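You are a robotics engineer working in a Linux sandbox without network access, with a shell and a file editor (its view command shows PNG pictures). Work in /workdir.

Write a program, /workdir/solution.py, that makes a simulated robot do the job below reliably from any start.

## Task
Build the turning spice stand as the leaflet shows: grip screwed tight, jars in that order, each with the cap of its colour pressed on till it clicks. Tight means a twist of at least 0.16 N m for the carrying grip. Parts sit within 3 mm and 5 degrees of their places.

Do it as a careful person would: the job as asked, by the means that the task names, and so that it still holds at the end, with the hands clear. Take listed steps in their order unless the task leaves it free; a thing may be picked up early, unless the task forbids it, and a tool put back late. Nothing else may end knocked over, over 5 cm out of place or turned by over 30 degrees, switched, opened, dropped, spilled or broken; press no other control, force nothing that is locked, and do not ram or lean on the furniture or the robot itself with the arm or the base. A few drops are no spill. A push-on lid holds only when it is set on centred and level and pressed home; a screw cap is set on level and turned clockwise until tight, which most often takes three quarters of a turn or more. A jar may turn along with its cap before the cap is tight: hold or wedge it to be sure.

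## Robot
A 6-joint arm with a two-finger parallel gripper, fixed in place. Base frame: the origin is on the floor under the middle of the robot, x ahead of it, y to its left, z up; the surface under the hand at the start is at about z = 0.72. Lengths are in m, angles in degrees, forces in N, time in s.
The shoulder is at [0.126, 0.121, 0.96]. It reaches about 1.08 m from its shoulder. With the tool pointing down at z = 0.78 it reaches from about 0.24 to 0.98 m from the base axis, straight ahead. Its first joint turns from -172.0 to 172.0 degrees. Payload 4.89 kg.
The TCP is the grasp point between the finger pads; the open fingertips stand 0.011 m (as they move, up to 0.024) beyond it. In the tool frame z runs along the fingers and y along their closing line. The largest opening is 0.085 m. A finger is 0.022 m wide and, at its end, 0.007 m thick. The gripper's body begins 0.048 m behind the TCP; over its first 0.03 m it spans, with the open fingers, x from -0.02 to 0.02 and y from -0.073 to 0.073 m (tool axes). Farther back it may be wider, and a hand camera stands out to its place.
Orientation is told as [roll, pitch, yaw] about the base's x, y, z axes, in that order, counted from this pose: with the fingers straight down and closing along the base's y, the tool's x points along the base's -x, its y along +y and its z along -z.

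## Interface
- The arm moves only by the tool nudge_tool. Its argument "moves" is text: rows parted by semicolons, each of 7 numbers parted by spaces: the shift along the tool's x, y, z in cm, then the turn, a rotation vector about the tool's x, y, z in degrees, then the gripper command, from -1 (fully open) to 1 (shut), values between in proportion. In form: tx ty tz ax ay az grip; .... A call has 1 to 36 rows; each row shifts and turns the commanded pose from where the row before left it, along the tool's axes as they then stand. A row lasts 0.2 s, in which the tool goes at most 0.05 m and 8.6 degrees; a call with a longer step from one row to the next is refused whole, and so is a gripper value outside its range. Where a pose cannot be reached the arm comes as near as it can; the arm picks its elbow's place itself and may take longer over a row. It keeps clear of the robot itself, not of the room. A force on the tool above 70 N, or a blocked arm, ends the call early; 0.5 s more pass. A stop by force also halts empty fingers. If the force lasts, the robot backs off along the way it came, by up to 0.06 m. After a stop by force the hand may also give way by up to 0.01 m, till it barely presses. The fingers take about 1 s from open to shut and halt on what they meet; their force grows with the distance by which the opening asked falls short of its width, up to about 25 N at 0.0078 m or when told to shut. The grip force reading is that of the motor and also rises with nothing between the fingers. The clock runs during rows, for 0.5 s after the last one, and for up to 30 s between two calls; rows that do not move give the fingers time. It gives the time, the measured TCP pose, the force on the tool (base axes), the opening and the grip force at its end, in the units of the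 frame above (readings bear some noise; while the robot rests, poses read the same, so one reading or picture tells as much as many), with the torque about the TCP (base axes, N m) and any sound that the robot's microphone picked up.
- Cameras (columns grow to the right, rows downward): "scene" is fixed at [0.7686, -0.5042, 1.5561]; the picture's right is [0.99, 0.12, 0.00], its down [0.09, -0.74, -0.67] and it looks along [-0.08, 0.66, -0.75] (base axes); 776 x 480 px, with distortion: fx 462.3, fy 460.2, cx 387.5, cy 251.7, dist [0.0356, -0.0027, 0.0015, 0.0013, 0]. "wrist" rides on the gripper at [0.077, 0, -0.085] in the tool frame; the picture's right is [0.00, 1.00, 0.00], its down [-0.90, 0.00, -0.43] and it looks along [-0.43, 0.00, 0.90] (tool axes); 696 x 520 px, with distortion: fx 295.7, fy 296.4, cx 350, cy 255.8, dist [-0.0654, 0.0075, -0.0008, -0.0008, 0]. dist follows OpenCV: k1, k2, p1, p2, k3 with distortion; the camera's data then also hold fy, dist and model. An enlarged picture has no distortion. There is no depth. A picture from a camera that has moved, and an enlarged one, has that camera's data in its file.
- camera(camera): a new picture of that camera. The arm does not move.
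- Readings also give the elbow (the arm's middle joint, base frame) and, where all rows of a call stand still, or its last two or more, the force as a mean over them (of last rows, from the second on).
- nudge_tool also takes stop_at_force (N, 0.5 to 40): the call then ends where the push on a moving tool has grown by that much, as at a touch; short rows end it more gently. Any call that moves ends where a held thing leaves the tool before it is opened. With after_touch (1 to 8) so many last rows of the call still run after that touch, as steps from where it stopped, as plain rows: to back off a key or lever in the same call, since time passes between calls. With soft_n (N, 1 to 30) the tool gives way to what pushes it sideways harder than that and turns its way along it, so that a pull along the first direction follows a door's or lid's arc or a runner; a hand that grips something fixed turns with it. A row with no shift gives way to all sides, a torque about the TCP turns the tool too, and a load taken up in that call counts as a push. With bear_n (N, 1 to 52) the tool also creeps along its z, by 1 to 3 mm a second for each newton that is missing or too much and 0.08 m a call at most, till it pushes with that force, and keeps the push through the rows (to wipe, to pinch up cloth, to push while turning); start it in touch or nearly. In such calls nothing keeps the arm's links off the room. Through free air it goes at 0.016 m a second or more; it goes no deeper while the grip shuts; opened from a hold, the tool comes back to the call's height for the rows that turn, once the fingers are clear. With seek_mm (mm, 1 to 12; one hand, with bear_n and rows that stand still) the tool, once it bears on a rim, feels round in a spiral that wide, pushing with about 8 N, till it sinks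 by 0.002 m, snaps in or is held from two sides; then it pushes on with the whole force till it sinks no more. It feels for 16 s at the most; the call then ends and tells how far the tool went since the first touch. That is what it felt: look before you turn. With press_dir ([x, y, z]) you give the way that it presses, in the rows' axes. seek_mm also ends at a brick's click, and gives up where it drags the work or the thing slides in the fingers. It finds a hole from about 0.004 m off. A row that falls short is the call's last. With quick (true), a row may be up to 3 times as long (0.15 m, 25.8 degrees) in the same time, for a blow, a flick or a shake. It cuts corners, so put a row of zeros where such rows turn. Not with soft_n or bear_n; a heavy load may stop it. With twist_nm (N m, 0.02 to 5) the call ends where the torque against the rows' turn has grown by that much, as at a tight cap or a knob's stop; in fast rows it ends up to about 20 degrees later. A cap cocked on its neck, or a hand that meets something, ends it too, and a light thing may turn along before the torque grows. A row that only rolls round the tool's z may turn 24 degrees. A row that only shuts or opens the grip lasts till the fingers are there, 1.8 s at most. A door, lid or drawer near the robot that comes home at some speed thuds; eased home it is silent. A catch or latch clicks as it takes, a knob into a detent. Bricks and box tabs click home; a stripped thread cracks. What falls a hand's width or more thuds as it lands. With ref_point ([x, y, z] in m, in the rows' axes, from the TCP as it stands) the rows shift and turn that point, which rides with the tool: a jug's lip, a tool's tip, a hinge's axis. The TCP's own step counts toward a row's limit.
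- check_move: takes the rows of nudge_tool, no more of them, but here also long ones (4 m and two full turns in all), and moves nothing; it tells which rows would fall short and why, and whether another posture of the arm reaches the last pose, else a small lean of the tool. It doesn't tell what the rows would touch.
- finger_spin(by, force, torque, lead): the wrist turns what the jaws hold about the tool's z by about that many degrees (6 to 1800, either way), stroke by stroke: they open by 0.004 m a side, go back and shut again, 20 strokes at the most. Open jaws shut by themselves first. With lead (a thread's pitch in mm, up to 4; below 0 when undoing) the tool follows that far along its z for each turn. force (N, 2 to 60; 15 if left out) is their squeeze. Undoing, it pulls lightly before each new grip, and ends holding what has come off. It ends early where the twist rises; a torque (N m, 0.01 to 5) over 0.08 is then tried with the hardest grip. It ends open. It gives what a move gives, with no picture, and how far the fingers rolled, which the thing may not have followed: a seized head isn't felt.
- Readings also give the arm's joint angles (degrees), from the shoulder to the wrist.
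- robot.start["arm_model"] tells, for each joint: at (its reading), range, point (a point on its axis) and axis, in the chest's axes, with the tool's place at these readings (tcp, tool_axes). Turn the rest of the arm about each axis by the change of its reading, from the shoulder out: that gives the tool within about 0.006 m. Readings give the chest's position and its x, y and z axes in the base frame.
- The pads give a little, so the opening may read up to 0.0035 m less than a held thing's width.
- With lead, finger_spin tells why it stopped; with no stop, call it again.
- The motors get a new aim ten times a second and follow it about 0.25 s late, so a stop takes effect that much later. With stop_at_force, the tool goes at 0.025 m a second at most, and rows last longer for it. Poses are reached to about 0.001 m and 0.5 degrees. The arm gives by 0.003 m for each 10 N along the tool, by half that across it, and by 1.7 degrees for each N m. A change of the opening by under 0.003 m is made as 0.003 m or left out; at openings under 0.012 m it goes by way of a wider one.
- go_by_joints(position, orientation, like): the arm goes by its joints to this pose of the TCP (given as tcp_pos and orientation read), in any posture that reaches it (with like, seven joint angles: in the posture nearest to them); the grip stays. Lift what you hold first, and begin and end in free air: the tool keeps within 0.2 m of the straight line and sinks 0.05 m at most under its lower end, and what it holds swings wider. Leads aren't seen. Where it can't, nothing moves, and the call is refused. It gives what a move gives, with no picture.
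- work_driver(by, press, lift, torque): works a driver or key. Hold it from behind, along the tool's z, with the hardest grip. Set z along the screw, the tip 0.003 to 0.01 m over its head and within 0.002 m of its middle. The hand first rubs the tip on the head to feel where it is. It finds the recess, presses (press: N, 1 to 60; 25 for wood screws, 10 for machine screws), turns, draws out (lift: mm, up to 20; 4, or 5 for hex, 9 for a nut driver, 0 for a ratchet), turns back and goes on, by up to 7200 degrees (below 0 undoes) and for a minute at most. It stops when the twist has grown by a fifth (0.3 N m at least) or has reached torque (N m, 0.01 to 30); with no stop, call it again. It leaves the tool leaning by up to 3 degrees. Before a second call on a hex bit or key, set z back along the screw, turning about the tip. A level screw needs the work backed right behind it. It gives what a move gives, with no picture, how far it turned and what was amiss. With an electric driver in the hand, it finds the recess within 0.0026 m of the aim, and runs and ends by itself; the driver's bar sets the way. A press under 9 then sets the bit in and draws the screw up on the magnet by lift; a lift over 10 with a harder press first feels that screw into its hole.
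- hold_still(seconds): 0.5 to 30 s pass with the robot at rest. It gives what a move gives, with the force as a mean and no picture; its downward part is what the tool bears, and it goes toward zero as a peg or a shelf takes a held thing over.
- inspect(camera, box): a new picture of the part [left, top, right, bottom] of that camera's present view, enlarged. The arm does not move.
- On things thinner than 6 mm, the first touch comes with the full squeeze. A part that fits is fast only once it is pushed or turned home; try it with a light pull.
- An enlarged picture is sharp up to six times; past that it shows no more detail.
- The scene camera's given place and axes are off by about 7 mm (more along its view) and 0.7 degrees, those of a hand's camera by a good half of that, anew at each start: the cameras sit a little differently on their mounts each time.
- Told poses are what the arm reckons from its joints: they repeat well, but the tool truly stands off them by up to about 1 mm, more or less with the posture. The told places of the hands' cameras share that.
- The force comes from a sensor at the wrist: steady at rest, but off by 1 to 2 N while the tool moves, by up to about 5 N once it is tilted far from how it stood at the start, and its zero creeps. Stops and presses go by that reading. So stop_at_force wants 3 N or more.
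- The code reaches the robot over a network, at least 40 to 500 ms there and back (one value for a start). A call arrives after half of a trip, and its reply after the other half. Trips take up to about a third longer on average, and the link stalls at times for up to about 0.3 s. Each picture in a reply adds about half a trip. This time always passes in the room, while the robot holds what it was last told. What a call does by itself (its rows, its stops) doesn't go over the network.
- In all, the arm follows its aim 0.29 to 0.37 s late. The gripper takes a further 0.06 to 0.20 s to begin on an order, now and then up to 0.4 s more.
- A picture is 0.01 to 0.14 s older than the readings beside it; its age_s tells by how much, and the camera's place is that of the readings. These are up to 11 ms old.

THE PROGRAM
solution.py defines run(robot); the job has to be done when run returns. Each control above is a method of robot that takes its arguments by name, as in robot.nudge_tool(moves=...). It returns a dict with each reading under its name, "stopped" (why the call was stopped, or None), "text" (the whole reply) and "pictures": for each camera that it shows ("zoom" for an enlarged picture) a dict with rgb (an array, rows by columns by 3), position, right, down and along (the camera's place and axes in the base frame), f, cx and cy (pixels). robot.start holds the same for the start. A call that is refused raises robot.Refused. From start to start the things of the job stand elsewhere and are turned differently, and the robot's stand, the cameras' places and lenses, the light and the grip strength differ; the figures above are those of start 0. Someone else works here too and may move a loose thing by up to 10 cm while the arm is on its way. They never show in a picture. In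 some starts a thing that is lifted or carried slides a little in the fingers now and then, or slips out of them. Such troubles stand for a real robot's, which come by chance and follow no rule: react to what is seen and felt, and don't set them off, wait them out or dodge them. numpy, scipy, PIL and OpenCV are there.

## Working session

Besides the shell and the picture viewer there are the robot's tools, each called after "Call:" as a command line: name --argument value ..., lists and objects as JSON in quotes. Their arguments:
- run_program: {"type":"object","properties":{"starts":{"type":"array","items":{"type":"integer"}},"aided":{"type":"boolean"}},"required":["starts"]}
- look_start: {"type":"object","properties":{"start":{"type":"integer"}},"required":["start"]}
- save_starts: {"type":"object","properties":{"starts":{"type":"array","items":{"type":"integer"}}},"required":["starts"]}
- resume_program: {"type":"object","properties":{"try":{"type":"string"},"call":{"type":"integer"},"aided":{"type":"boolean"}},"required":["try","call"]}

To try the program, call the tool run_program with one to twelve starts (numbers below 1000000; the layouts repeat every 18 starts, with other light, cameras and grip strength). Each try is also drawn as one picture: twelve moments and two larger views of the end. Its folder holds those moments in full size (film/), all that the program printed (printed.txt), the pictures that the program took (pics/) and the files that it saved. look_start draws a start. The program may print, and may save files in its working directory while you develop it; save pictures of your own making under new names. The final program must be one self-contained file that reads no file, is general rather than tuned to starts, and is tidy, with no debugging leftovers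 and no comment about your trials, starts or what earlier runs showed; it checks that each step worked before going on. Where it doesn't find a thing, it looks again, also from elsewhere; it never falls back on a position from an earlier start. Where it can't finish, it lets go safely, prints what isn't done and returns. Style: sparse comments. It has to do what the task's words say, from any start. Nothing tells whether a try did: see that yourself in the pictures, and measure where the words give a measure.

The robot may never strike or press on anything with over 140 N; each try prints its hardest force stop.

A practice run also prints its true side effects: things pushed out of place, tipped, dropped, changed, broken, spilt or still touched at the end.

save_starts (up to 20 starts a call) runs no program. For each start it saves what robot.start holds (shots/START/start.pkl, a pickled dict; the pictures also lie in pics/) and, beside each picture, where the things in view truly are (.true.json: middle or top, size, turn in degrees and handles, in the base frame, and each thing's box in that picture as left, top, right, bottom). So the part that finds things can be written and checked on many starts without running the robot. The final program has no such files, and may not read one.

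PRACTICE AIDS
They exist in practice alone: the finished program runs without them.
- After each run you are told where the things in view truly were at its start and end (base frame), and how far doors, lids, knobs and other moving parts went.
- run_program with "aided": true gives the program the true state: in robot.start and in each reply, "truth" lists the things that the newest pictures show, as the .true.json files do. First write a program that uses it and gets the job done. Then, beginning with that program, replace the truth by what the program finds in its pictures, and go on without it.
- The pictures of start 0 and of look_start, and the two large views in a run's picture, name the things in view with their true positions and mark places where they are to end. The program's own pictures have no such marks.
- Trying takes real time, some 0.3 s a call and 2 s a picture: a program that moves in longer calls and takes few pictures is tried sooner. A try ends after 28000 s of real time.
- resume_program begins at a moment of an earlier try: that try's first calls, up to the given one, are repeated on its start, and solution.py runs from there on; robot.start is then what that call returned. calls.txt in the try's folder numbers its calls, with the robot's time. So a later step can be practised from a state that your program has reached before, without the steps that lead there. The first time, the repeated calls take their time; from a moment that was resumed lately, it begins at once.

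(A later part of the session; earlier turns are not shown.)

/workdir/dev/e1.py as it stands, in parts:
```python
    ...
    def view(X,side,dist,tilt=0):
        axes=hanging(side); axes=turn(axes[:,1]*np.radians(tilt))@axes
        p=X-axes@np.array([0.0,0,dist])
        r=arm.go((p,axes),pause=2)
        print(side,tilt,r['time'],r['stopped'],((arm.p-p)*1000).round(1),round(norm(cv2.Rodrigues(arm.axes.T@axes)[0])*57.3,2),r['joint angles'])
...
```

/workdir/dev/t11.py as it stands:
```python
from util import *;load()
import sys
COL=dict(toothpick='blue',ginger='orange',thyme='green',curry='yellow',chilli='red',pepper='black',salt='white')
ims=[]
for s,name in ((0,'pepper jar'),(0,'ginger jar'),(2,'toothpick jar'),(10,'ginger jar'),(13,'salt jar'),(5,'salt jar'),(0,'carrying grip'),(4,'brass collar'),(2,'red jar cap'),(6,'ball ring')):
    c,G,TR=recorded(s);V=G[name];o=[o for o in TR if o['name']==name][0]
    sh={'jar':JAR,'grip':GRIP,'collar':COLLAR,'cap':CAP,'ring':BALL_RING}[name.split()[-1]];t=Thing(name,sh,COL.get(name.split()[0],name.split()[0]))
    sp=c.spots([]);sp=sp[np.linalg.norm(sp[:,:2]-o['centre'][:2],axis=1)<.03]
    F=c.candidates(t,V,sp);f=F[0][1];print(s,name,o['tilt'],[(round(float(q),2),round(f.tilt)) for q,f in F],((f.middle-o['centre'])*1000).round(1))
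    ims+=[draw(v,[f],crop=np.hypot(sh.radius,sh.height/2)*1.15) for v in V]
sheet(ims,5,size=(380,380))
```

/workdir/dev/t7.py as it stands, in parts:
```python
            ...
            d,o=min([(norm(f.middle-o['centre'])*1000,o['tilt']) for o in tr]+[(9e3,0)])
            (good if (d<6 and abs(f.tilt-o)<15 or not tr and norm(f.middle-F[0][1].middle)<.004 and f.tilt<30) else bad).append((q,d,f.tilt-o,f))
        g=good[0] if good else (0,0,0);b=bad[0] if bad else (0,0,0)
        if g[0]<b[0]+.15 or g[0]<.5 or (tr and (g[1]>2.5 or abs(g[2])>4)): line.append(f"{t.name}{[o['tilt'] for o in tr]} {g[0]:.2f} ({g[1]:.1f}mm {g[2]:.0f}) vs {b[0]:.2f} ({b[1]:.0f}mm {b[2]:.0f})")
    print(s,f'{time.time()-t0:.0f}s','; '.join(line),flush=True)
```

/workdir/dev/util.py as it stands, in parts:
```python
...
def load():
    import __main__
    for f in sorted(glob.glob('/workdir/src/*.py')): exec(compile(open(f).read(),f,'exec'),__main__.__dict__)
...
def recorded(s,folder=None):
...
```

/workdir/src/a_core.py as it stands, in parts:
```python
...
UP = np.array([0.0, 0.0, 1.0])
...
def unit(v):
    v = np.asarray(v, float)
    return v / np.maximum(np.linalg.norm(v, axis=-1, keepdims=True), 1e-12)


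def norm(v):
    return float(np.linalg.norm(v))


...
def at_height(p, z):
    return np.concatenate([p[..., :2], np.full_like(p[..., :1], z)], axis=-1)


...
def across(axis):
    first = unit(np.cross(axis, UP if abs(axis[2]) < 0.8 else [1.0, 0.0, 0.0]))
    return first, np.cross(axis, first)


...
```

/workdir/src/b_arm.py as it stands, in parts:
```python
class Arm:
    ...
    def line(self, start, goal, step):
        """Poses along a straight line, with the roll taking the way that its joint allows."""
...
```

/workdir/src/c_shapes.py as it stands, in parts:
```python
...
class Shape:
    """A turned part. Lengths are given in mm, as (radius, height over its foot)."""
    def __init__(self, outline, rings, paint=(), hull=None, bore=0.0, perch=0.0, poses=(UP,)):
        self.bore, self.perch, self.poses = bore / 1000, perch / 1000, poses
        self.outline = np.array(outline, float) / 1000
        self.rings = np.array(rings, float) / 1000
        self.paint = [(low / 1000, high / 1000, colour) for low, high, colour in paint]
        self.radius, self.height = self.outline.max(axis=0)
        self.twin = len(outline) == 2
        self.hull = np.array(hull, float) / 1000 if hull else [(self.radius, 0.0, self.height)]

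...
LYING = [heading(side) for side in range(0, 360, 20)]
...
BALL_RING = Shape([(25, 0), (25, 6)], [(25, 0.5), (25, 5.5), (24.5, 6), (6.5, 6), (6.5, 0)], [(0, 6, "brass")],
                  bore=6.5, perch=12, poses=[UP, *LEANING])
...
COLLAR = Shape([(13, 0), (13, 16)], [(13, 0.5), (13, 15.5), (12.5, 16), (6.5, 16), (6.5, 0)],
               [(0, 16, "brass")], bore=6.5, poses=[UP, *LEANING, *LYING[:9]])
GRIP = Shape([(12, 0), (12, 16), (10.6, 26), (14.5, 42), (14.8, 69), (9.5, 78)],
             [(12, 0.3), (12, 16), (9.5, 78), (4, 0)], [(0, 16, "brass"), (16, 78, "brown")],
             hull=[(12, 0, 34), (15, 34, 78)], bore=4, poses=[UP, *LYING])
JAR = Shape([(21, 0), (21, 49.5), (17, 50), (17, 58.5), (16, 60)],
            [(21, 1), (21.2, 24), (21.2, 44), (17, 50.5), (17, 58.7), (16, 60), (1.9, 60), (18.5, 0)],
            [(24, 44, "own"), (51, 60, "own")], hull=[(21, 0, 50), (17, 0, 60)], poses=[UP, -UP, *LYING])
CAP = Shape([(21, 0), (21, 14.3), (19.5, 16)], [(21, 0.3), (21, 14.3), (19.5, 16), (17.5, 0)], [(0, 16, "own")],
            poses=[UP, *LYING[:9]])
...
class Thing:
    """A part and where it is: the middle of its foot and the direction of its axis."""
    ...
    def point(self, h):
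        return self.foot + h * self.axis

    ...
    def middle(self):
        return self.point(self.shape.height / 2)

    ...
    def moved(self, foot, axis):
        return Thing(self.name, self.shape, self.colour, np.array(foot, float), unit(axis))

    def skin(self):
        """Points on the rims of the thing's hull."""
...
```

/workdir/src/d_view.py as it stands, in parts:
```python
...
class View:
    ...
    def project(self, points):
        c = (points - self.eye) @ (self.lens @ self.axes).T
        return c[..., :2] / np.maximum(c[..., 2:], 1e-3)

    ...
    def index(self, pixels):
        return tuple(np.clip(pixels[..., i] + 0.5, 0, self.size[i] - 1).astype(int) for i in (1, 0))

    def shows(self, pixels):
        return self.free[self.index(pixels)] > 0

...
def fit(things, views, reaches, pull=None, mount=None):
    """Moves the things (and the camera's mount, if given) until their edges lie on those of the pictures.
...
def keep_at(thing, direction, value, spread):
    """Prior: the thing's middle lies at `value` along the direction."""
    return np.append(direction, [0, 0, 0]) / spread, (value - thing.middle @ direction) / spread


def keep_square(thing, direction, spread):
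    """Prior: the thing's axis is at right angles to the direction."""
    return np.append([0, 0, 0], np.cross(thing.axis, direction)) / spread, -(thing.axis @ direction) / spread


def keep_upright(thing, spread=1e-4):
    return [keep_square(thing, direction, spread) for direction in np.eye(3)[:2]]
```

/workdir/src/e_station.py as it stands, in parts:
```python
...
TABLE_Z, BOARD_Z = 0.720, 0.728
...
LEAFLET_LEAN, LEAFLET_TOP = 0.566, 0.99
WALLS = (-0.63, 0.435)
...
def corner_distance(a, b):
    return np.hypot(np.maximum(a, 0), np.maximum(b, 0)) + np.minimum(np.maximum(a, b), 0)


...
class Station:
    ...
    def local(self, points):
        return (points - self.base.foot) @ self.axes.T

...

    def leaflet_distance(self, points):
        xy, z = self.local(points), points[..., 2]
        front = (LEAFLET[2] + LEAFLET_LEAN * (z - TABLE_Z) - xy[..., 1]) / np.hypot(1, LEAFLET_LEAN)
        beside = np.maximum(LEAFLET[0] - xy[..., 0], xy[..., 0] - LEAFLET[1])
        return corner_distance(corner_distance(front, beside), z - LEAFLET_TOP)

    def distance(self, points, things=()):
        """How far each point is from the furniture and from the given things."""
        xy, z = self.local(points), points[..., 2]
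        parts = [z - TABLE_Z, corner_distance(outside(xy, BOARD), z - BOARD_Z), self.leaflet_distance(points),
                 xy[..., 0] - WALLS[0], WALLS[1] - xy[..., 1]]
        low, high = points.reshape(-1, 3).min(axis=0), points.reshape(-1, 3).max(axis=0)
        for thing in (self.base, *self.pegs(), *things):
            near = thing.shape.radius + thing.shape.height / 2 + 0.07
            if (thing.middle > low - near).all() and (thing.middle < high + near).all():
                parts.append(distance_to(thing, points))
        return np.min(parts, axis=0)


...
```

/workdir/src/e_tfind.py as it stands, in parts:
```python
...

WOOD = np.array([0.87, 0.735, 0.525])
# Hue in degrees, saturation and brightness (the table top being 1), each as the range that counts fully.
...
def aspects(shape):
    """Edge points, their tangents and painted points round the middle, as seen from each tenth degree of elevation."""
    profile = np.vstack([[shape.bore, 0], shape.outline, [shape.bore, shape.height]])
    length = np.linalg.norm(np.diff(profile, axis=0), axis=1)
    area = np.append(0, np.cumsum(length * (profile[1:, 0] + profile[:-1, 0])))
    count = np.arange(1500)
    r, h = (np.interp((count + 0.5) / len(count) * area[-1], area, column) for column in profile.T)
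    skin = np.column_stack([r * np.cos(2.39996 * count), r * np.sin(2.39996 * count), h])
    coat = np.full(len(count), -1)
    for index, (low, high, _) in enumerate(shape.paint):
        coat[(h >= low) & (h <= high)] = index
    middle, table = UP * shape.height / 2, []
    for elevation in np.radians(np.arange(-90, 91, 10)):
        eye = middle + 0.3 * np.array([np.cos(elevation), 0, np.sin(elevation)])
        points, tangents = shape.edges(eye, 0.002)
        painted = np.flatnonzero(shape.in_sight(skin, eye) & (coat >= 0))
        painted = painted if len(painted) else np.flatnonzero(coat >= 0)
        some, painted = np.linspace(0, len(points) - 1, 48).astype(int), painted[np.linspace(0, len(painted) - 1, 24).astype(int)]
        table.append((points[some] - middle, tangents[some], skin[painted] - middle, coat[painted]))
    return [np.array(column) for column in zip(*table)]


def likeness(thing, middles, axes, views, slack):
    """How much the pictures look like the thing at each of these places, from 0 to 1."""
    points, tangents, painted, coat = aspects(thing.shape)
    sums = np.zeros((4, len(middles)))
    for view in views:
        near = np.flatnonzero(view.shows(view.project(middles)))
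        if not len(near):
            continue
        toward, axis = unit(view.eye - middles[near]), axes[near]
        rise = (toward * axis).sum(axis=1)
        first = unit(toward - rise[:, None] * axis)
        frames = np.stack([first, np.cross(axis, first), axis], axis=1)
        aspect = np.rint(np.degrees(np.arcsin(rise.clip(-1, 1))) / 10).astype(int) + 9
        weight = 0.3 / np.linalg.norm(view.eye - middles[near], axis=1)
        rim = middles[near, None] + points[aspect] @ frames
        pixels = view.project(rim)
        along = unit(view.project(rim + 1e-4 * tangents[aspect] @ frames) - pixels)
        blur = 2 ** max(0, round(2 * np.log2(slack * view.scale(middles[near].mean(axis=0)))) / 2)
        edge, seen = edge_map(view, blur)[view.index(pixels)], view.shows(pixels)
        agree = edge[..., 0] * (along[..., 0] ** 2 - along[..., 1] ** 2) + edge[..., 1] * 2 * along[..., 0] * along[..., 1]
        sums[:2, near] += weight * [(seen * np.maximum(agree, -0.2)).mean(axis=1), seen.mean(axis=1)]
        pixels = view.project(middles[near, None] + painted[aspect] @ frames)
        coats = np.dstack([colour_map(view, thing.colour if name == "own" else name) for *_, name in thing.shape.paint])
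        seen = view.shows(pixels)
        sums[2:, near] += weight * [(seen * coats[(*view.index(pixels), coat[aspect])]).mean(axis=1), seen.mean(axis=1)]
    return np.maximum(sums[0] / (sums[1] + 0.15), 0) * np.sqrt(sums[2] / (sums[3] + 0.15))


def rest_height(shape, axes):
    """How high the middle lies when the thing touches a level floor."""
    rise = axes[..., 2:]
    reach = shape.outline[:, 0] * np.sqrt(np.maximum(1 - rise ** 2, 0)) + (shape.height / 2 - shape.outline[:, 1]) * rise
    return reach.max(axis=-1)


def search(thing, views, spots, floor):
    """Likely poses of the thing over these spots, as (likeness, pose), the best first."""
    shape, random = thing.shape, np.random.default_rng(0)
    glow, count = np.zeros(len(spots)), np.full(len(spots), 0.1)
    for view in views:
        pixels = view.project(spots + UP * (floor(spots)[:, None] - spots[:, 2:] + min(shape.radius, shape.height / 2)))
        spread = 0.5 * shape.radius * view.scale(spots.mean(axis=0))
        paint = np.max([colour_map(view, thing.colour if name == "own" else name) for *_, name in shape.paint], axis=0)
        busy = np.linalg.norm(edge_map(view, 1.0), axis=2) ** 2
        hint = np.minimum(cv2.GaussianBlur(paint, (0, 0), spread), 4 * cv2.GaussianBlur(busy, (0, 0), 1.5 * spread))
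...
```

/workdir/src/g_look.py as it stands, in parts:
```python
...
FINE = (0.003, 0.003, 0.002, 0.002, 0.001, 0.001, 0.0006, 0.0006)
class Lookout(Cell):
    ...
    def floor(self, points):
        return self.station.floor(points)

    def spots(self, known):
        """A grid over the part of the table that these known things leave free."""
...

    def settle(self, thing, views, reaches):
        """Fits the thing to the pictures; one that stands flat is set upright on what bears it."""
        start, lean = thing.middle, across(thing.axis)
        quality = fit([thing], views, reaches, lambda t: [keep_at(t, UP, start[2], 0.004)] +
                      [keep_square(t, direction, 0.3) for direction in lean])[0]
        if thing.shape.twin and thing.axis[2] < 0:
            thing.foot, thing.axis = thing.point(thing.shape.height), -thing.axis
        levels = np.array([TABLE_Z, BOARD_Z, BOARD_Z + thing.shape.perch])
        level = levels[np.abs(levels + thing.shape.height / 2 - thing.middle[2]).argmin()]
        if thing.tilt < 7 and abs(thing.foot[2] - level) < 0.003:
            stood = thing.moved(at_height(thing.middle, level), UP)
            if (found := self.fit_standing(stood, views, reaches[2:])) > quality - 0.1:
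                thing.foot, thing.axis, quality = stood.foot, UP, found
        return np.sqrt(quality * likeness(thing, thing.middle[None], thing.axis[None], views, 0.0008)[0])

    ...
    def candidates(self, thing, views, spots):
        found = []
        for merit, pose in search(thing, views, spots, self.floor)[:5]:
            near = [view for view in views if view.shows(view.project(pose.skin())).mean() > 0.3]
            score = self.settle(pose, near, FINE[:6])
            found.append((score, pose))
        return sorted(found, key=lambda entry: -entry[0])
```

View /workdir/dev/a.png

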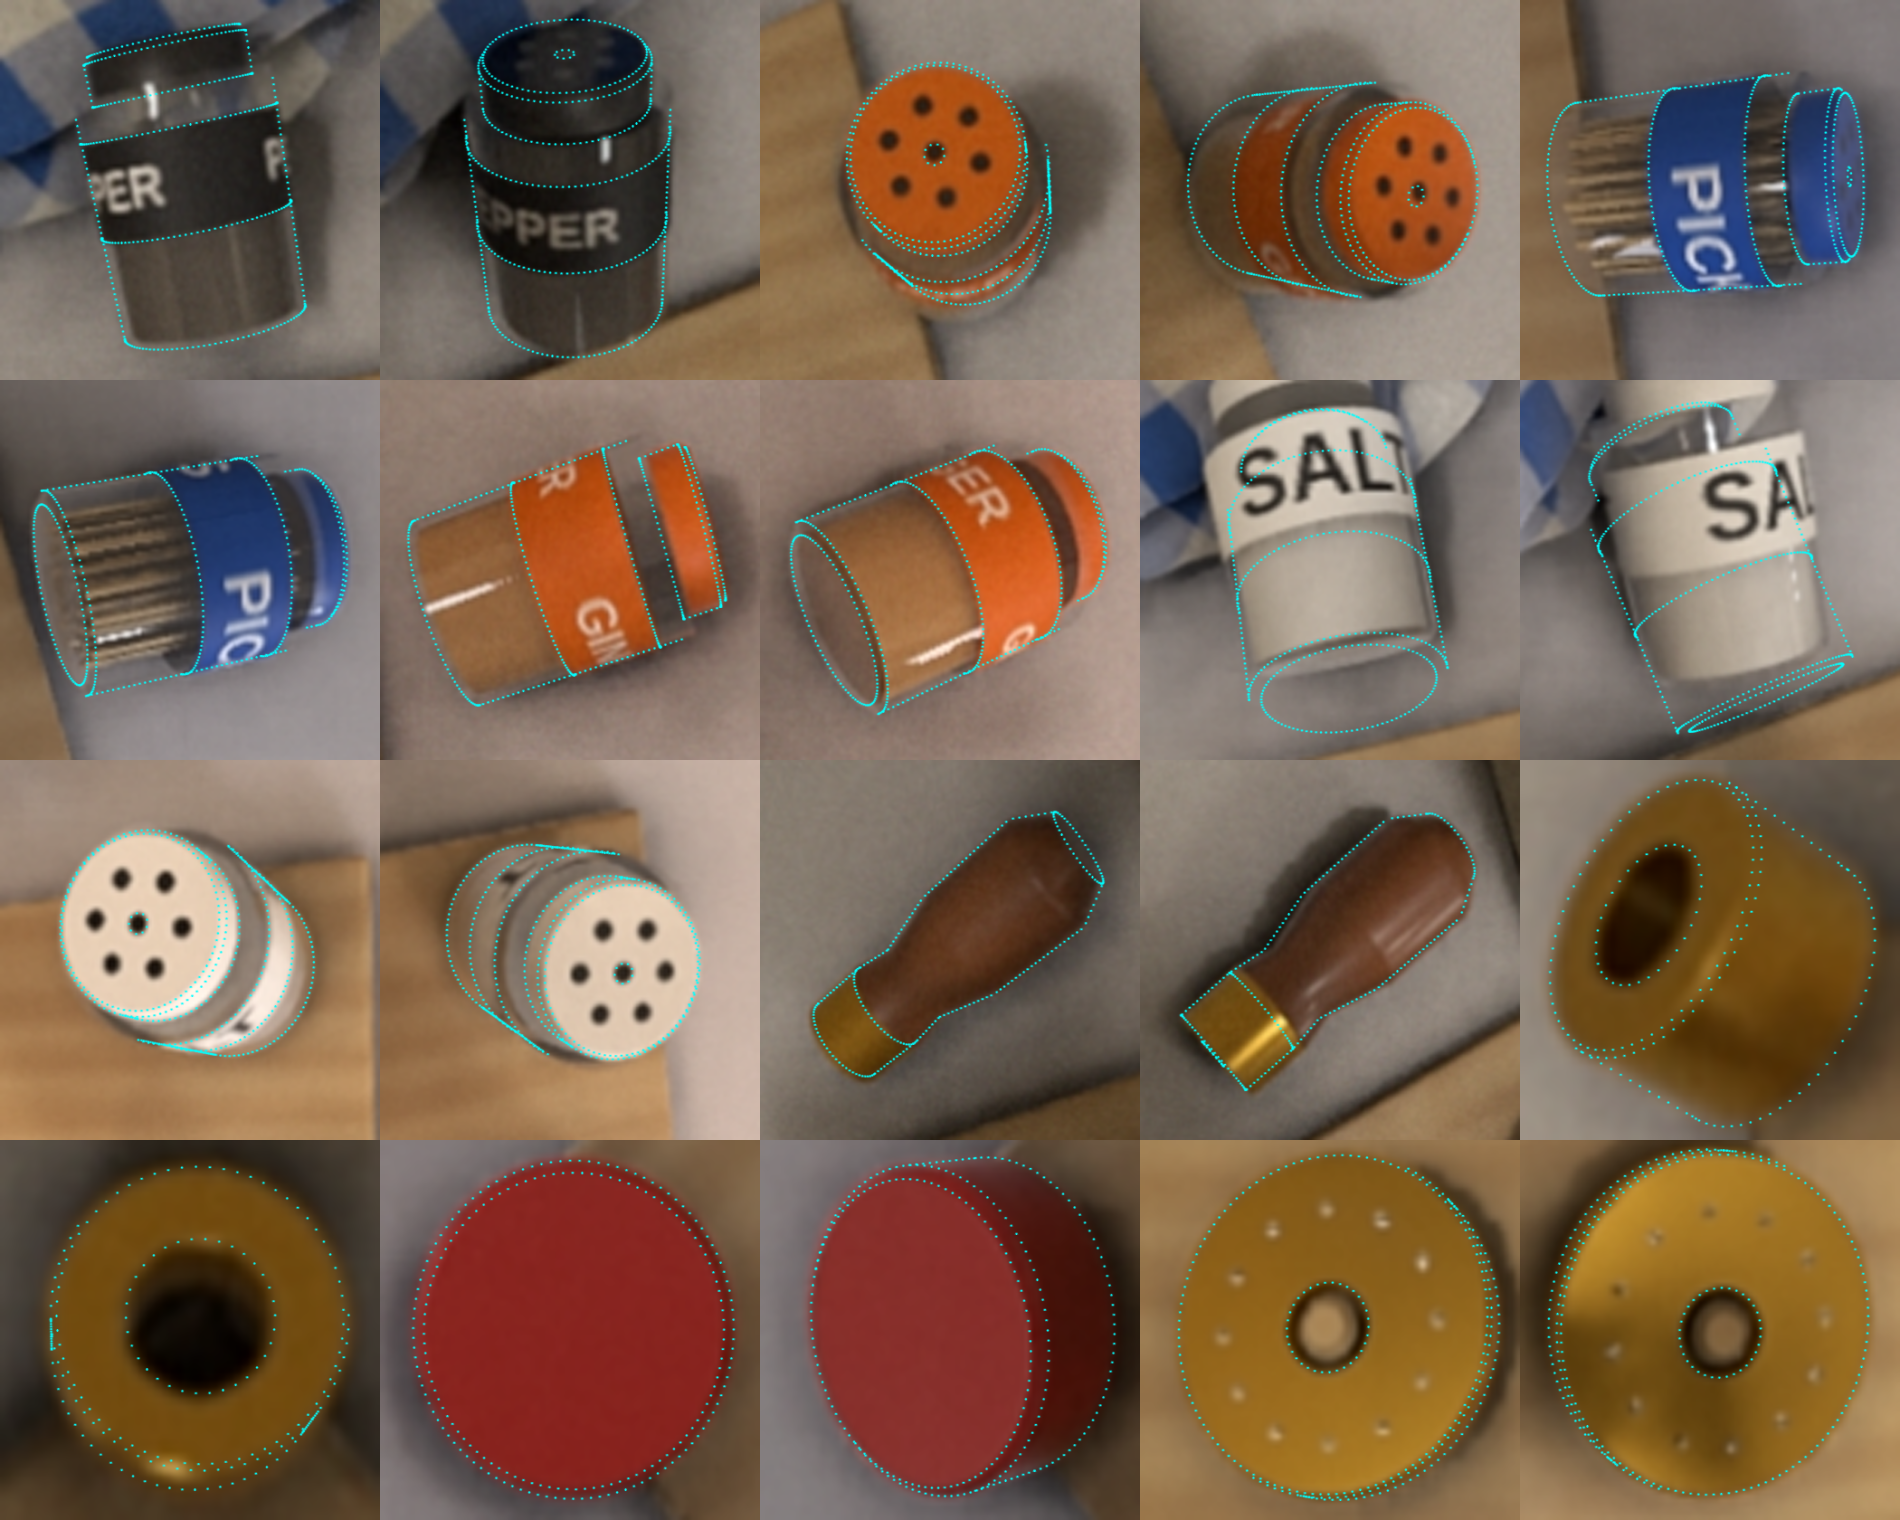

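```bash
cd /workdir && python3 - <<'E'
s=open('src/c_shapes.py').read()
a=s.index('JAR = Shape(');b=s.index('CAP = Shape(')
s=s[:a]+'''JAR = Shape([(19.6, 1.5), (19.6, 24), (21, 24.01), (21, 44), (21, 49.5), (17, 50), (17, 58.5), (16, 60)],
            [(19.6, 1.5), (21.1, 24), (21.1, 44), (17, 50.5), (17, 58.7), (16, 60), (1.9, 60)],
            [(24, 44, "own"), (51, 60, "own")], hull=[(21, 0, 50), (17, 0, 60)], poses=[UP, -UP, *LYING])
'''+s[b:]
s=s.replace('else [(self.radius, 0.0, self.height)]','else np.array([(self.radius, 0.0, self.height)])')
open('src/c_shapes.py','w').write(s)
s=open('src/e_tfind.py').read()
a=s.index('def rest_height');b=s.index('def search')
s=s[:a]+'''def rest_height(shape, axes):
    """How high the middle lies when the thing touches a level floor."""
    rise, (radius, low, high) = axes[..., 2:], shape.hull.T
    ends = np.maximum((shape.height / 2 - low) * rise, (shape.height / 2 - high) * rise)
    return (radius * np.sqrt(np.maximum(1 - rise ** 2, 0)) + ends).max(axis=-1)


'''+s[b:]
a=s.index('    found = []\n    while')
s=s[:a]+'''    seeds = []
    while len(seeds) < 24 and merit.max() > 0.05:
        seeds.append(merit.argmax())
        near = np.linalg.norm(middles - middles[seeds[-1]], axis=1) < 0.45 * shape.radius
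        merit[near & (axes @ axes[seeds[-1]] > 0.85)] = 0
    if not seeds:
        return []
    middles, axes, each = middles[seeds], axes[seeds], np.arange(len(seeds))
    for size in (0.005, 0.004, 0.003, 0.003, 0.002, 0.002, 0.0015, 0.001, 0.001, 0.0007):
        scatter = random.normal(size=(2, len(seeds), 60, 3)) * size * np.linspace(0, 1, 60)[:, None] ** 0.5
        tried = middles[:, None] + scatter[0]
        leaning = unit(axes[:, None] + scatter[1] / max(shape.radius, shape.height / 2))
        raised = tried[..., 2] - floor(tried) - rest_height(shape, leaning)
        tried[..., 2] += raised.clip(-0.008, 0.02) - raised
        merit = likeness(thing, tried.reshape(-1, 3), leaning.reshape(-1, 3), views, 0.6 * size).reshape(len(seeds), -1)
        middles, axes = tried[each, merit.argmax(axis=1)], leaning[each, merit.argmax(axis=1)]
    found = []
    for i in np.argsort(-merit.max(axis=1) * np.where(axes[:, 2] < -0.5, 0.85, 1)):
        if all(norm(pose.middle - middles[i]) > 0.008 or pose.axis @ axes[i] < 0.9 for pose in found):
            found.append(thing.moved(middles[i] - axes[i] * shape.height / 2, axes[i]))
    return found
'''
s=s.replace('as (likeness, pose), the best first','the best first')
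open('src/e_tfind.py','w').write(s)
s=open('src/g_look.py').read()
a=s.index('    def settle')
s=s[:a]+'''    def score(self, thing, views, reaches, pull):
        """Fits the thing to the pictures and tells how well they show it."""
        quality = fit([thing], views, reaches, pull)[0]
        return float(np.sqrt(quality * likeness(thing, thing.middle[None], thing.axis[None], views, 0.0008)[0]))

    def settle(self, thing, views):
        """Refines a rough pose; a thing that stands flat is set upright on what bears it. Returns the score."""
        score = 0.92 * self.score(thing, views, FINE, staying(thing, 0.004, 0.3))
        if thing.shape.twin and thing.axis[2] < 0:
            thing.foot, thing.axis = thing.point(thing.shape.height), -thing.axis
        top = thing.point(thing.shape.height)
        for level in {TABLE_Z, BOARD_Z, BOARD_Z + thing.shape.perch}:
            if thing.tilt < 16 and abs(top[2] - thing.shape.height - level) < 0.005:
                stood = thing.moved(at_height(top, level), UP)
                if (other := self.score(stood, views, FINE, standing(stood))) > score:
                    thing.foot, thing.axis, score = stood.foot, UP, other
        return score * (0.9 if thing.tilt > 135 else 1.0)

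    def candidates(self, thing, views, spots):
        found = []
        for pose in search(thing, views, spots, self.floor)[:6]:
            near = [view for view in views if view.shows(view.project(pose.skin())).mean() > 0.3]
            score = self.settle(pose, near)
            if self.station.leaflet_distance(pose.middle) > 0:
                found.append((score, pose))
        return sorted(found, key=lambda entry: -entry[0])
'''
open('src/g_look.py','w').write(s)
s=open('src/d_view.py').read()
s+='''

def standing(thing):
    """Priors for a thing that is known to stand upright at its present height."""
    height = thing.middle[2]
    return lambda t: keep_upright(t) + [keep_at(t, UP, height, 0.0001)]


def staying(thing, rise, lean):
    """Priors that hold a thing near its present height and direction."""
    height, directions = thing.middle[2], across(thing.axis)
    return lambda t: [keep_at(t, UP, height, rise)] + [keep_square(t, direction, lean) for direction in directions]
'''
open('src/d_view.py','w').write(s)
s=open('dev/t7.py').read()
s=s.replace("(good if (d<6 and abs(f.tilt-o)<15 or not tr and norm(f.middle-F[0][1].middle)<.004 and f.tilt<30) else bad)","(good if (d<8 and abs(f.tilt-o)<25 or not tr and norm(f.middle-F[0][1].middle)<.008 and f.tilt<40) else bad)")
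s=s.replace("if g[0]<b[0]+.15 or g[0]<.5 or (tr and (g[1]>2.5 or abs(g[2])>4))","if g[0]<b[0]+.1 or g[0]<.42 or (tr and (g[1]>3 or abs(g[2])>5))").replace("""{b[2]:.0f})")""","""{b[2]:.0f}{c.station.local(b[3].middle).round(2) if bad and b[1]>30 else ''})")""")
open('dev/t7.py','w').write(s)
E
python3 dev/t11.py; export OMP_NUM_THREADS=1 OPENBLAS_NUM_THREADS=1; (python3 dev/t7.py 0 1 2 3 4 5 6 7 8 > dev/o1.txt 2>&1 &  python3 dev/t7.py 9 10 11 12 13 14 15 16 17 > dev/o2.txt 2>&1; wait); cat dev/o1.txt dev/o2.txt
```

```text
0 pepper jar 69 [(0.51, 68), (0.3, 172), (0.29, 18), (0.28, 100), (0.27, 113), (0.26, 96)] [-0.1 -0.2 -0. ]
0 ginger jar 14 [(0.47, 13), (0.33, 177), (0.27, 114), (0.24, 106), (0.21, 116), (0.21, 103)] [0.6 0.5 0.4]
2 toothpick jar 90 [(0.51, 90), (0.3, 90), (0.29, 119), (0.21, 97), (0.2, 9), (0.19, 84)] [-0.6  0.2 -0.1]
10 ginger jar 90 [(0.53, 89), (0.27, 81), (0.24, 145), (0.24, 87), (0.21, 101), (0.19, 29)] [-0.1 -1.  -0.7]
13 salt jar 76 [(0.56, 75), (0.32, 104), (0.3, 103), (0.3, 67), (0.27, 73), (0.26, 65)] [ 1.2 -0.2  1. ]
5 salt jar 0 [(0.61, 0), (0.46, 22), (0.39, 172), (0.27, 86), (0.27, 84), (0.26, 114)] [-0.1 -1.   0. ]
0 carrying grip 86 [(0.5, 86), (0.3, 110), (0.27, 93), (0.23, 84), (0.17, 96)] [-0.4  0.6 -1.1]
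4 brass collar 34 [(0.6, 29), (0.58, 27), (0.43, 21), (0.43, 15), (0.3, 71)] [-0.1 -0.4 -0.3]
2 red jar cap 20 [(0.69, 21), (0.5, 11), (0.42, 166), (0.36, 145), (0.26, 97), (0.22, 100)] [-0.2 -0.6 -0.1]
6 ball ring 0 [(0.77, 0)] [ 0.  -0.6  0. ]
0 30s bearing washer[0, 0] 0.66 (0.9mm 0) vs 0.57 (376mm 45[0.24 0.42]); pepper jar[69] 0.48 (0.4mm -0) vs 0.42 (201mm -69[0.28 0.09])
1 30s bearing washer[0, 0] 0.71 (0.3mm 0) vs 0.66 (245mm 45[-0.26  0.42]); black jar cap[12] 0.46 (2.7mm 13) vs 0.50 (316mm -7[0.3  0.08])
2 26s 
3 26s bearing washer[0, 0] 0.66 (0.5mm 0) vs 0.63 (341mm 44[-0.49  0.42])
4 25s bearing washer[0, 0] 0.64 (0.8mm 0) vs 0.55 (359mm 45[-0.52  0.42]); brass collar[34] 0.56 (0.8mm -5) vs 0.34 (668mm 16[0.17 0.16])
5 30s bearing washer[0, 0] 0.80 (0.9mm 0) vs 0.72 (288mm 45[-0.42  0.41])
6 27s 
7 26s bearing washer[0, 0] 0.72 (1.9mm 0) vs 0.74 (307mm 46[-0.45  0.41]); salt jar[0] 0.57 (3.0mm 2) vs 0.36 (6mm 176)
8 25s bearing washer[0, 0] 0.63 (0.8mm 0) vs 0.58 (249mm 47[-0.3   0.42]); ginger jar[13] 0.00 (0.0mm 0) vs 0.50 (8mm -13); pepper jar[0] 0.53 (1.2mm 0) vs 0.43 (120mm 0[0.42 0.15])
9 30s bearing washer[0, 0] 0.63 (0.2mm 0) vs 0.53 (424mm 45[-0.6   0.42]); carrying grip[77] 0.42 (1.9mm 2) vs 0.28 (581mm -68[0.2 0.1]); salt jar[13] 0.50 (4.0mm -6) vs 0.30 (8mm 164)
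10 29s 
11 25s bearing washer[0, 0] 0.69 (1.6mm 0) vs 0.60 (373mm 44[-0.54  0.42]); carrying grip[86] 0.41 (0.7mm 2) vs 0.25 (894mm -84[0.43 0.07])
12 29s toothpick jar[90] 0.43 (0.8mm 1) vs 0.34 (165mm 88[ 0.4  -0.08]); curry jar[0] 0.53 (2.5mm 6) vs 0.31 (6mm 171)
13 28s bearing washer[0, 0] 0.67 (1.1mm 0) vs 0.59 (383mm 45[0.24 0.42]); brass collar[30] 0.46 (1.3mm -7) vs 0.26 (575mm -30[0.19 0.  ])
14 27s 
15 28s brass collar[0] 0.66 (1.4mm 6) vs 0.35 (128mm 20[-0.3   0.19]); red jar cap[0] 0.62 (1.5mm 5) vs 0.50 (3mm 32)
16 26s bearing washer[0, 0] 0.62 (1.1mm 0) vs 0.66 (382mm 45[-0.55  0.41]); pepper jar[90] 0.41 (2.9mm 5) vs 0.31 (388mm -90[-0.17  0.17]); orange jar cap[] 0.48 (9000.0mm 12) vs 0.38 (9000mm 166[ 0.3  -0.12])
17 28s 
```

```bash
cd /workdir && python3 - <<'E'
s=open('src/g_look.py').read()
s=s.replace('''        return score * (0.9 if thing.tilt > 135 else 1.0)''','''        return score * (0.85 if thing.tilt > 135 or 38 < thing.tilt < 60 else 1.0)''')
s=s.replace('''            if self.station.leaflet_distance(pose.middle) > 0:''','''            if self.station.wall_distance(pose.skin()).min() > -0.008:''')
open('src/g_look.py','w').write(s)
s=open('src/e_station.py').read()
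s=s.replace('''    def leaflet_distance(self, points):
''','''    def wall_distance(self, points):
        """How far each point is from the walls and the leaflet."""
''')
s=s.replace('''        return corner_distance(corner_distance(front, beside), z - LEAFLET_TOP)
''','''        leaflet = corner_distance(corner_distance(front, beside), z - LEAFLET_TOP)
        return np.min([leaflet, xy[..., 0] - WALLS[0], WALLS[1] - xy[..., 1]], axis=0)
''')
s=s.replace('''z - BOARD_Z), self.leaflet_distance(points),
                 xy[..., 0] - WALLS[0], WALLS[1] - xy[..., 1]]''','''z - BOARD_Z), self.wall_distance(points)]''')
open('src/e_station.py','w').write(s)
s=open('src/g_look.py').read()
s=s.replace('leaflet_distance','wall_distance')
open('src/g_look.py','w').write(s)
E
cat > dev/t12.py <<'E'
from util import *;load()
import sys
COL=dict(toothpick='blue',ginger='orange',thyme='green',curry='yellow',chilli='red',pepper='black',salt='white')
for s in map(int,sys.argv[1:]):
    c,G,TR=recorded(s);line=[]
    for name,V in G.items():
        if name in('cal','round'): continue
        o=[o for o in V[0].truth if o['name']==name][0]
        sh={'jar':JAR,'grip':GRIP,'collar':COLLAR,'cap':CAP,'ring':BALL_RING}[name.split()[-1]];t=Thing(name,sh,COL.get(name.split()[0],name.split()[0]))
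        sp=c.spots([]);sp=sp[np.linalg.norm(sp[:,:2]-o['centre'][:2],axis=1)<.03]
        F=c.candidates(t,V,sp)
        if not F: line.append(name+' NONE');continue
        q,f=F[0];o2=[x for x,g in F if norm(g.middle-f.middle)>.005 or g.axis@f.axis<.9]+[0]
        line.append(f"{name.split()[0]}{'C'*(sh is CAP)} {o['tilt']}:{q:.2f}/{o2[0]:.2f} {norm(f.middle-o['centre'])*1000:.1f}mm {f.tilt-o['tilt']:.0f}")
    print(s,'; '.join(line),flush=True)
E
export OMP_NUM_THREADS=1 OPENBLAS_NUM_THREADS=1; (python3 dev/t12.py 0 1 2 3 4 5 6 7 8 > dev/o1.txt 2>&1 &  python3 dev/t12.py 9 10 11 12 13 14 15 16 17 > dev/o2.txt 2>&1; wait); cat dev/o1.txt dev/o2.txt
```

```text
0 ball 0:0.71/0.00 1.5mm 0; salt 0:0.56/0.35 1.5mm 2; pepper 69:0.51/0.29 0.2mm -1; ginger 14:0.47/0.31 0.9mm -1; carrying 86:0.50/0.30 1.3mm -0; whiteC 0:0.70/0.37 0.7mm 0
1 ball 0:0.71/0.00 0.8mm 0; salt 0:0.42/0.38 8.0mm 17; ginger 90:0.45/0.27 1.3mm 3; carrying 88:0.48/0.23 1.0mm 6; whiteC 0:0.77/0.44 0.4mm 0; blackC 12:0.67/0.39 1.1mm -1
2 ball 0:0.78/0.00 0.3mm 0; salt 79:0.51/0.30 0.9mm -0; toothpick 90:0.51/0.30 0.7mm -0; carrying 88:0.47/0.25 1.1mm -1; whiteC 0:0.79/0.45 0.5mm 0; redC 20:0.69/0.50 0.7mm 1
3 ball 0:0.77/0.00 1.2mm 0; brass 34:0.70/0.41 1.0mm -2; salt 0:0.50/0.38 1.1mm 0; ginger 87:0.58/0.35 2.2mm -0; carrying 88:0.48/0.27 1.9mm 1; whiteC 0:0.67/0.39 0.7mm 0; redC 12:0.66/0.44 1.0mm -0
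4 ball 0:0.75/0.00 0.3mm 0; brass 34:0.60/0.43 0.5mm -5; salt 0:0.40/0.39 7.8mm 18; ginger 90:0.55/0.24 1.0mm -1; carrying 88:0.46/0.27 1.6mm -1; whiteC 0:0.65/0.41 1.3mm 0
5 ball 0:0.76/0.00 0.9mm 0; salt 0:0.61/0.46 1.0mm 0; toothpick 90:0.43/0.29 0.9mm -0; carrying 86:0.59/0.25 2.1mm 3; whiteC 13:0.72/0.45 1.6mm -0; redC 12:0.62/0.49 0.9mm 1
6 ball 0:0.77/0.00 0.6mm 0; brass 31:0.68/0.36 0.8mm -2; salt 0:0.55/0.43 0.6mm 0; carrying 88:0.50/0.23 0.6mm 1; whiteC 0:0.68/0.32 0.5mm 0
7 ball 0:0.72/0.00 2.3mm 0; salt 0:0.58/0.42 1.8mm 1; carrying 88:0.46/0.30 2.6mm -0; whiteC 0:0.72/0.45 1.7mm 0
8 ball 0:0.72/0.33 1.2mm 0; salt 0:0.59/0.33 1.1mm 0; ginger 13:0.48/0.43 3.5mm 6; carrying 86:0.49/0.27 1.1mm 3; whiteC 0:0.69/0.37 0.6mm 0; redC 12:0.63/0.51 1.5mm 0
9 ball 0:0.75/0.00 1.0mm 0; brass 26:0.68/0.30 0.9mm -1; salt 13:0.39/0.38 6.0mm -13; pepper 90:0.52/0.32 0.8mm 1; carrying 77:0.51/0.24 1.1mm 1; whiteC 0:0.68/0.47 0.7mm 0
10 ball 0:0.73/0.51 0.4mm 0; salt 0:0.56/0.35 1.5mm 0; ginger 90:0.53/0.27 1.2mm -1; carrying 88:0.48/0.29 2.3mm -0; whiteC 0:0.74/0.42 0.6mm 0; blackC 15:0.65/0.45 1.0mm -0
11 ball 0:0.64/0.00 1.1mm 0; salt 0:0.50/0.32 1.8mm 0; carrying 86:0.48/0.26 2.2mm -1; whiteC 0:0.67/0.46 1.2mm 0
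12 ball 0:0.70/0.46 1.7mm 0; salt 0:0.56/0.35 1.5mm 0; toothpick 90:0.45/0.26 1.9mm -0; carrying 86:0.51/0.27 1.2mm -2; whiteC 0:0.73/0.42 1.8mm 0
13 ball 0:0.74/0.00 1.2mm 0; brass 30:0.71/0.33 1.6mm -2; salt 76:0.56/0.32 1.6mm -1; carrying 88:0.49/0.29 1.6mm -3; whiteC 0:0.72/0.43 0.7mm 0
14 ball 0:0.71/0.00 1.4mm 0; salt 0:0.62/0.37 0.9mm 0; carrying 88:0.48/0.24 1.1mm 1; whiteC 0:0.76/0.38 0.8mm 0
15 ball 0:0.70/0.00 0.6mm 0; salt 0:0.54/0.34 1.0mm 0; toothpick 90:0.43/0.25 2.3mm 6; carrying 88:0.46/0.24 1.0mm 3; whiteC 0:0.71/0.41 0.4mm 0
16 ball 0:0.72/0.00 0.9mm 0; salt 0:0.53/0.35 1.6mm 2; pepper 90:0.27/0.26 27.4mm 73; ginger 90:0.50/0.25 0.8mm -0; carrying 97:0.47/0.38 1.8mm -0; whiteC 0:0.69/0.41 1.8mm 1
17 ball 0:0.80/0.51 0.8mm 0; salt 0:0.52/0.40 0.5mm 0; toothpick 90:0.52/0.32 0.5mm -0; carrying 88:0.49/0.25 1.9mm -0; whiteC 0:0.68/0.45 0.7mm 0; blackC 18:0.71/0.48 0.3mm -0
```

```bash
cd /workdir && sed -i "s/^for s,name in .*/for s,name in eval(sys.argv[1]):/" dev/t11.py && python3 dev/t11.py "(1,'salt jar'),(4,'salt jar'),(9,'salt jar'),(8,'ginger jar'),(16,'pepper jar')"
```

```text
1 salt jar 0 [(0.42, 17), (0.38, 19), (0.35, 174), (0.25, 101), (0.25, 162), (0.24, 94)] [ 0.7 -7.6  2.4]
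4 salt jar 0 [(0.4, 18), (0.39, 17), (0.26, 166), (0.23, 109), (0.22, 83), (0.22, 163)] [-3.7  6.5  2.2]
9 salt jar 13 [(0.39, 0), (0.38, 18), (0.37, 21), (0.3, 156), (0.27, 168), (0.24, 114)] [ 3.5 -2.9 -4. ]
8 ginger jar 13 [(0.48, 19), (0.43, 9), (0.27, 113), (0.27, 161), (0.27, 79), (0.22, 163)] [ 0.8  3.4 -0.5]
16 pepper jar 90 [(0.27, 163), (0.26, 173), (0.25, 103), (0.24, 161)] [ -4.1 -20.   18.2]
```

View /workdir/dev/a.png

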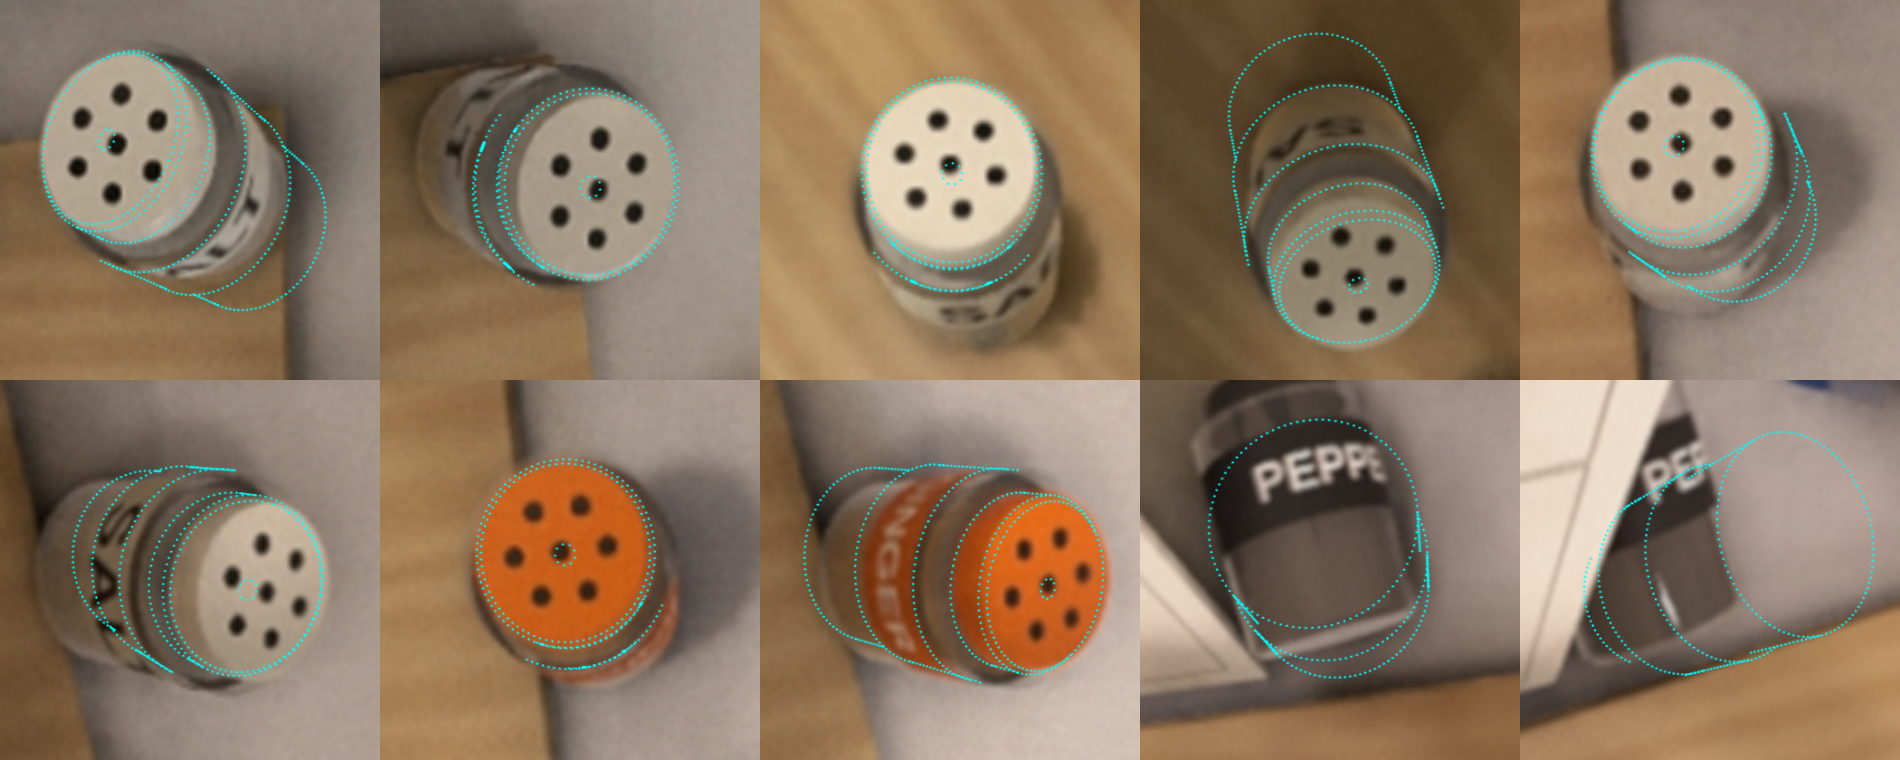

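```bash
cd /workdir && python3 - <<'E'
s=open('src/e_tfind.py').read()
a=s.index('        some, painted = ');b=s.index('    return [np.array(column)')
s=s[:a]+'''        painted = painted[np.linspace(0, len(painted) - 1, 24).astype(int)]
        some = np.linspace(0, len(points) - 1, 64).astype(int)
        sight = unit(points - eye) * 0.3
        crowd = np.exp(-np.linalg.norm(sight[some, None] - sight, axis=2) ** 2 / 0.002 ** 2).sum(axis=1)
        table.append((points[some] - middle, tangents[some], len(points) / crowd, skin[painted] - middle, coat[painted]))
'''+s[b:]
s=s.replace('''    points, tangents, painted, coat = aspects(thing.shape)
''','''    points, tangents, share, painted, coat = aspects(thing.shape)
    share = share / share[9:].mean()
''')
s=s.replace('''[(seen * np.maximum(agree, -0.2)).mean(axis=1), seen.mean(axis=1)]''','''[(seen * share[aspect] * (np.maximum(agree, -0.2) - B0)).mean(axis=1), seen.mean(axis=1)]''')
s=s.replace('np.maximum(sums[0] / (sums[1] + 0.15), 0)','np.maximum(B0 + sums[0] / (sums[1] + 0.15), 0)')
s=s.replace('WOOD = np','B0 = 0.25\nWOOD = np')
open('src/e_tfind.py','w').write(s)
s=open('src/g_look.py').read()
s=s.replace('thing.tilt < 16 and','thing.tilt < 25 and')
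open('src/g_look.py','w').write(s)
s=open('dev/t12.py').read()
s=s.replace('''        line.append(f"{name''','''        if q<o2[0]+.1 or q<.42 or norm(f.middle-o['centre'])>.0026 or abs(f.tilt-o['tilt'])>3.5: line.append(f"{name''')
open('dev/t12.py','w').write(s)
E
cat > dev/par.sh <<'E'
#!/bin/bash
export OMP_NUM_THREADS=1 OPENBLAS_NUM_THREADS=1; cd /workdir
python3 $1 0 1 2 3 4 5 6 7 8 > dev/o1.txt 2>&1 &
python3 $1 9 10 11 12 13 14 15 16 17 > dev/o2.txt 2>&1; wait; cat dev/o1.txt dev/o2.txt | grep -v '^[0-9]* *$'
E
bash dev/par.sh dev/t12.py
```

```text
1 carrying 88:0.54/0.27 1.0mm 6
8 carrying 86:0.55/0.27 1.5mm 5
16 pepper 90:0.29/0.25 15.4mm -6
```

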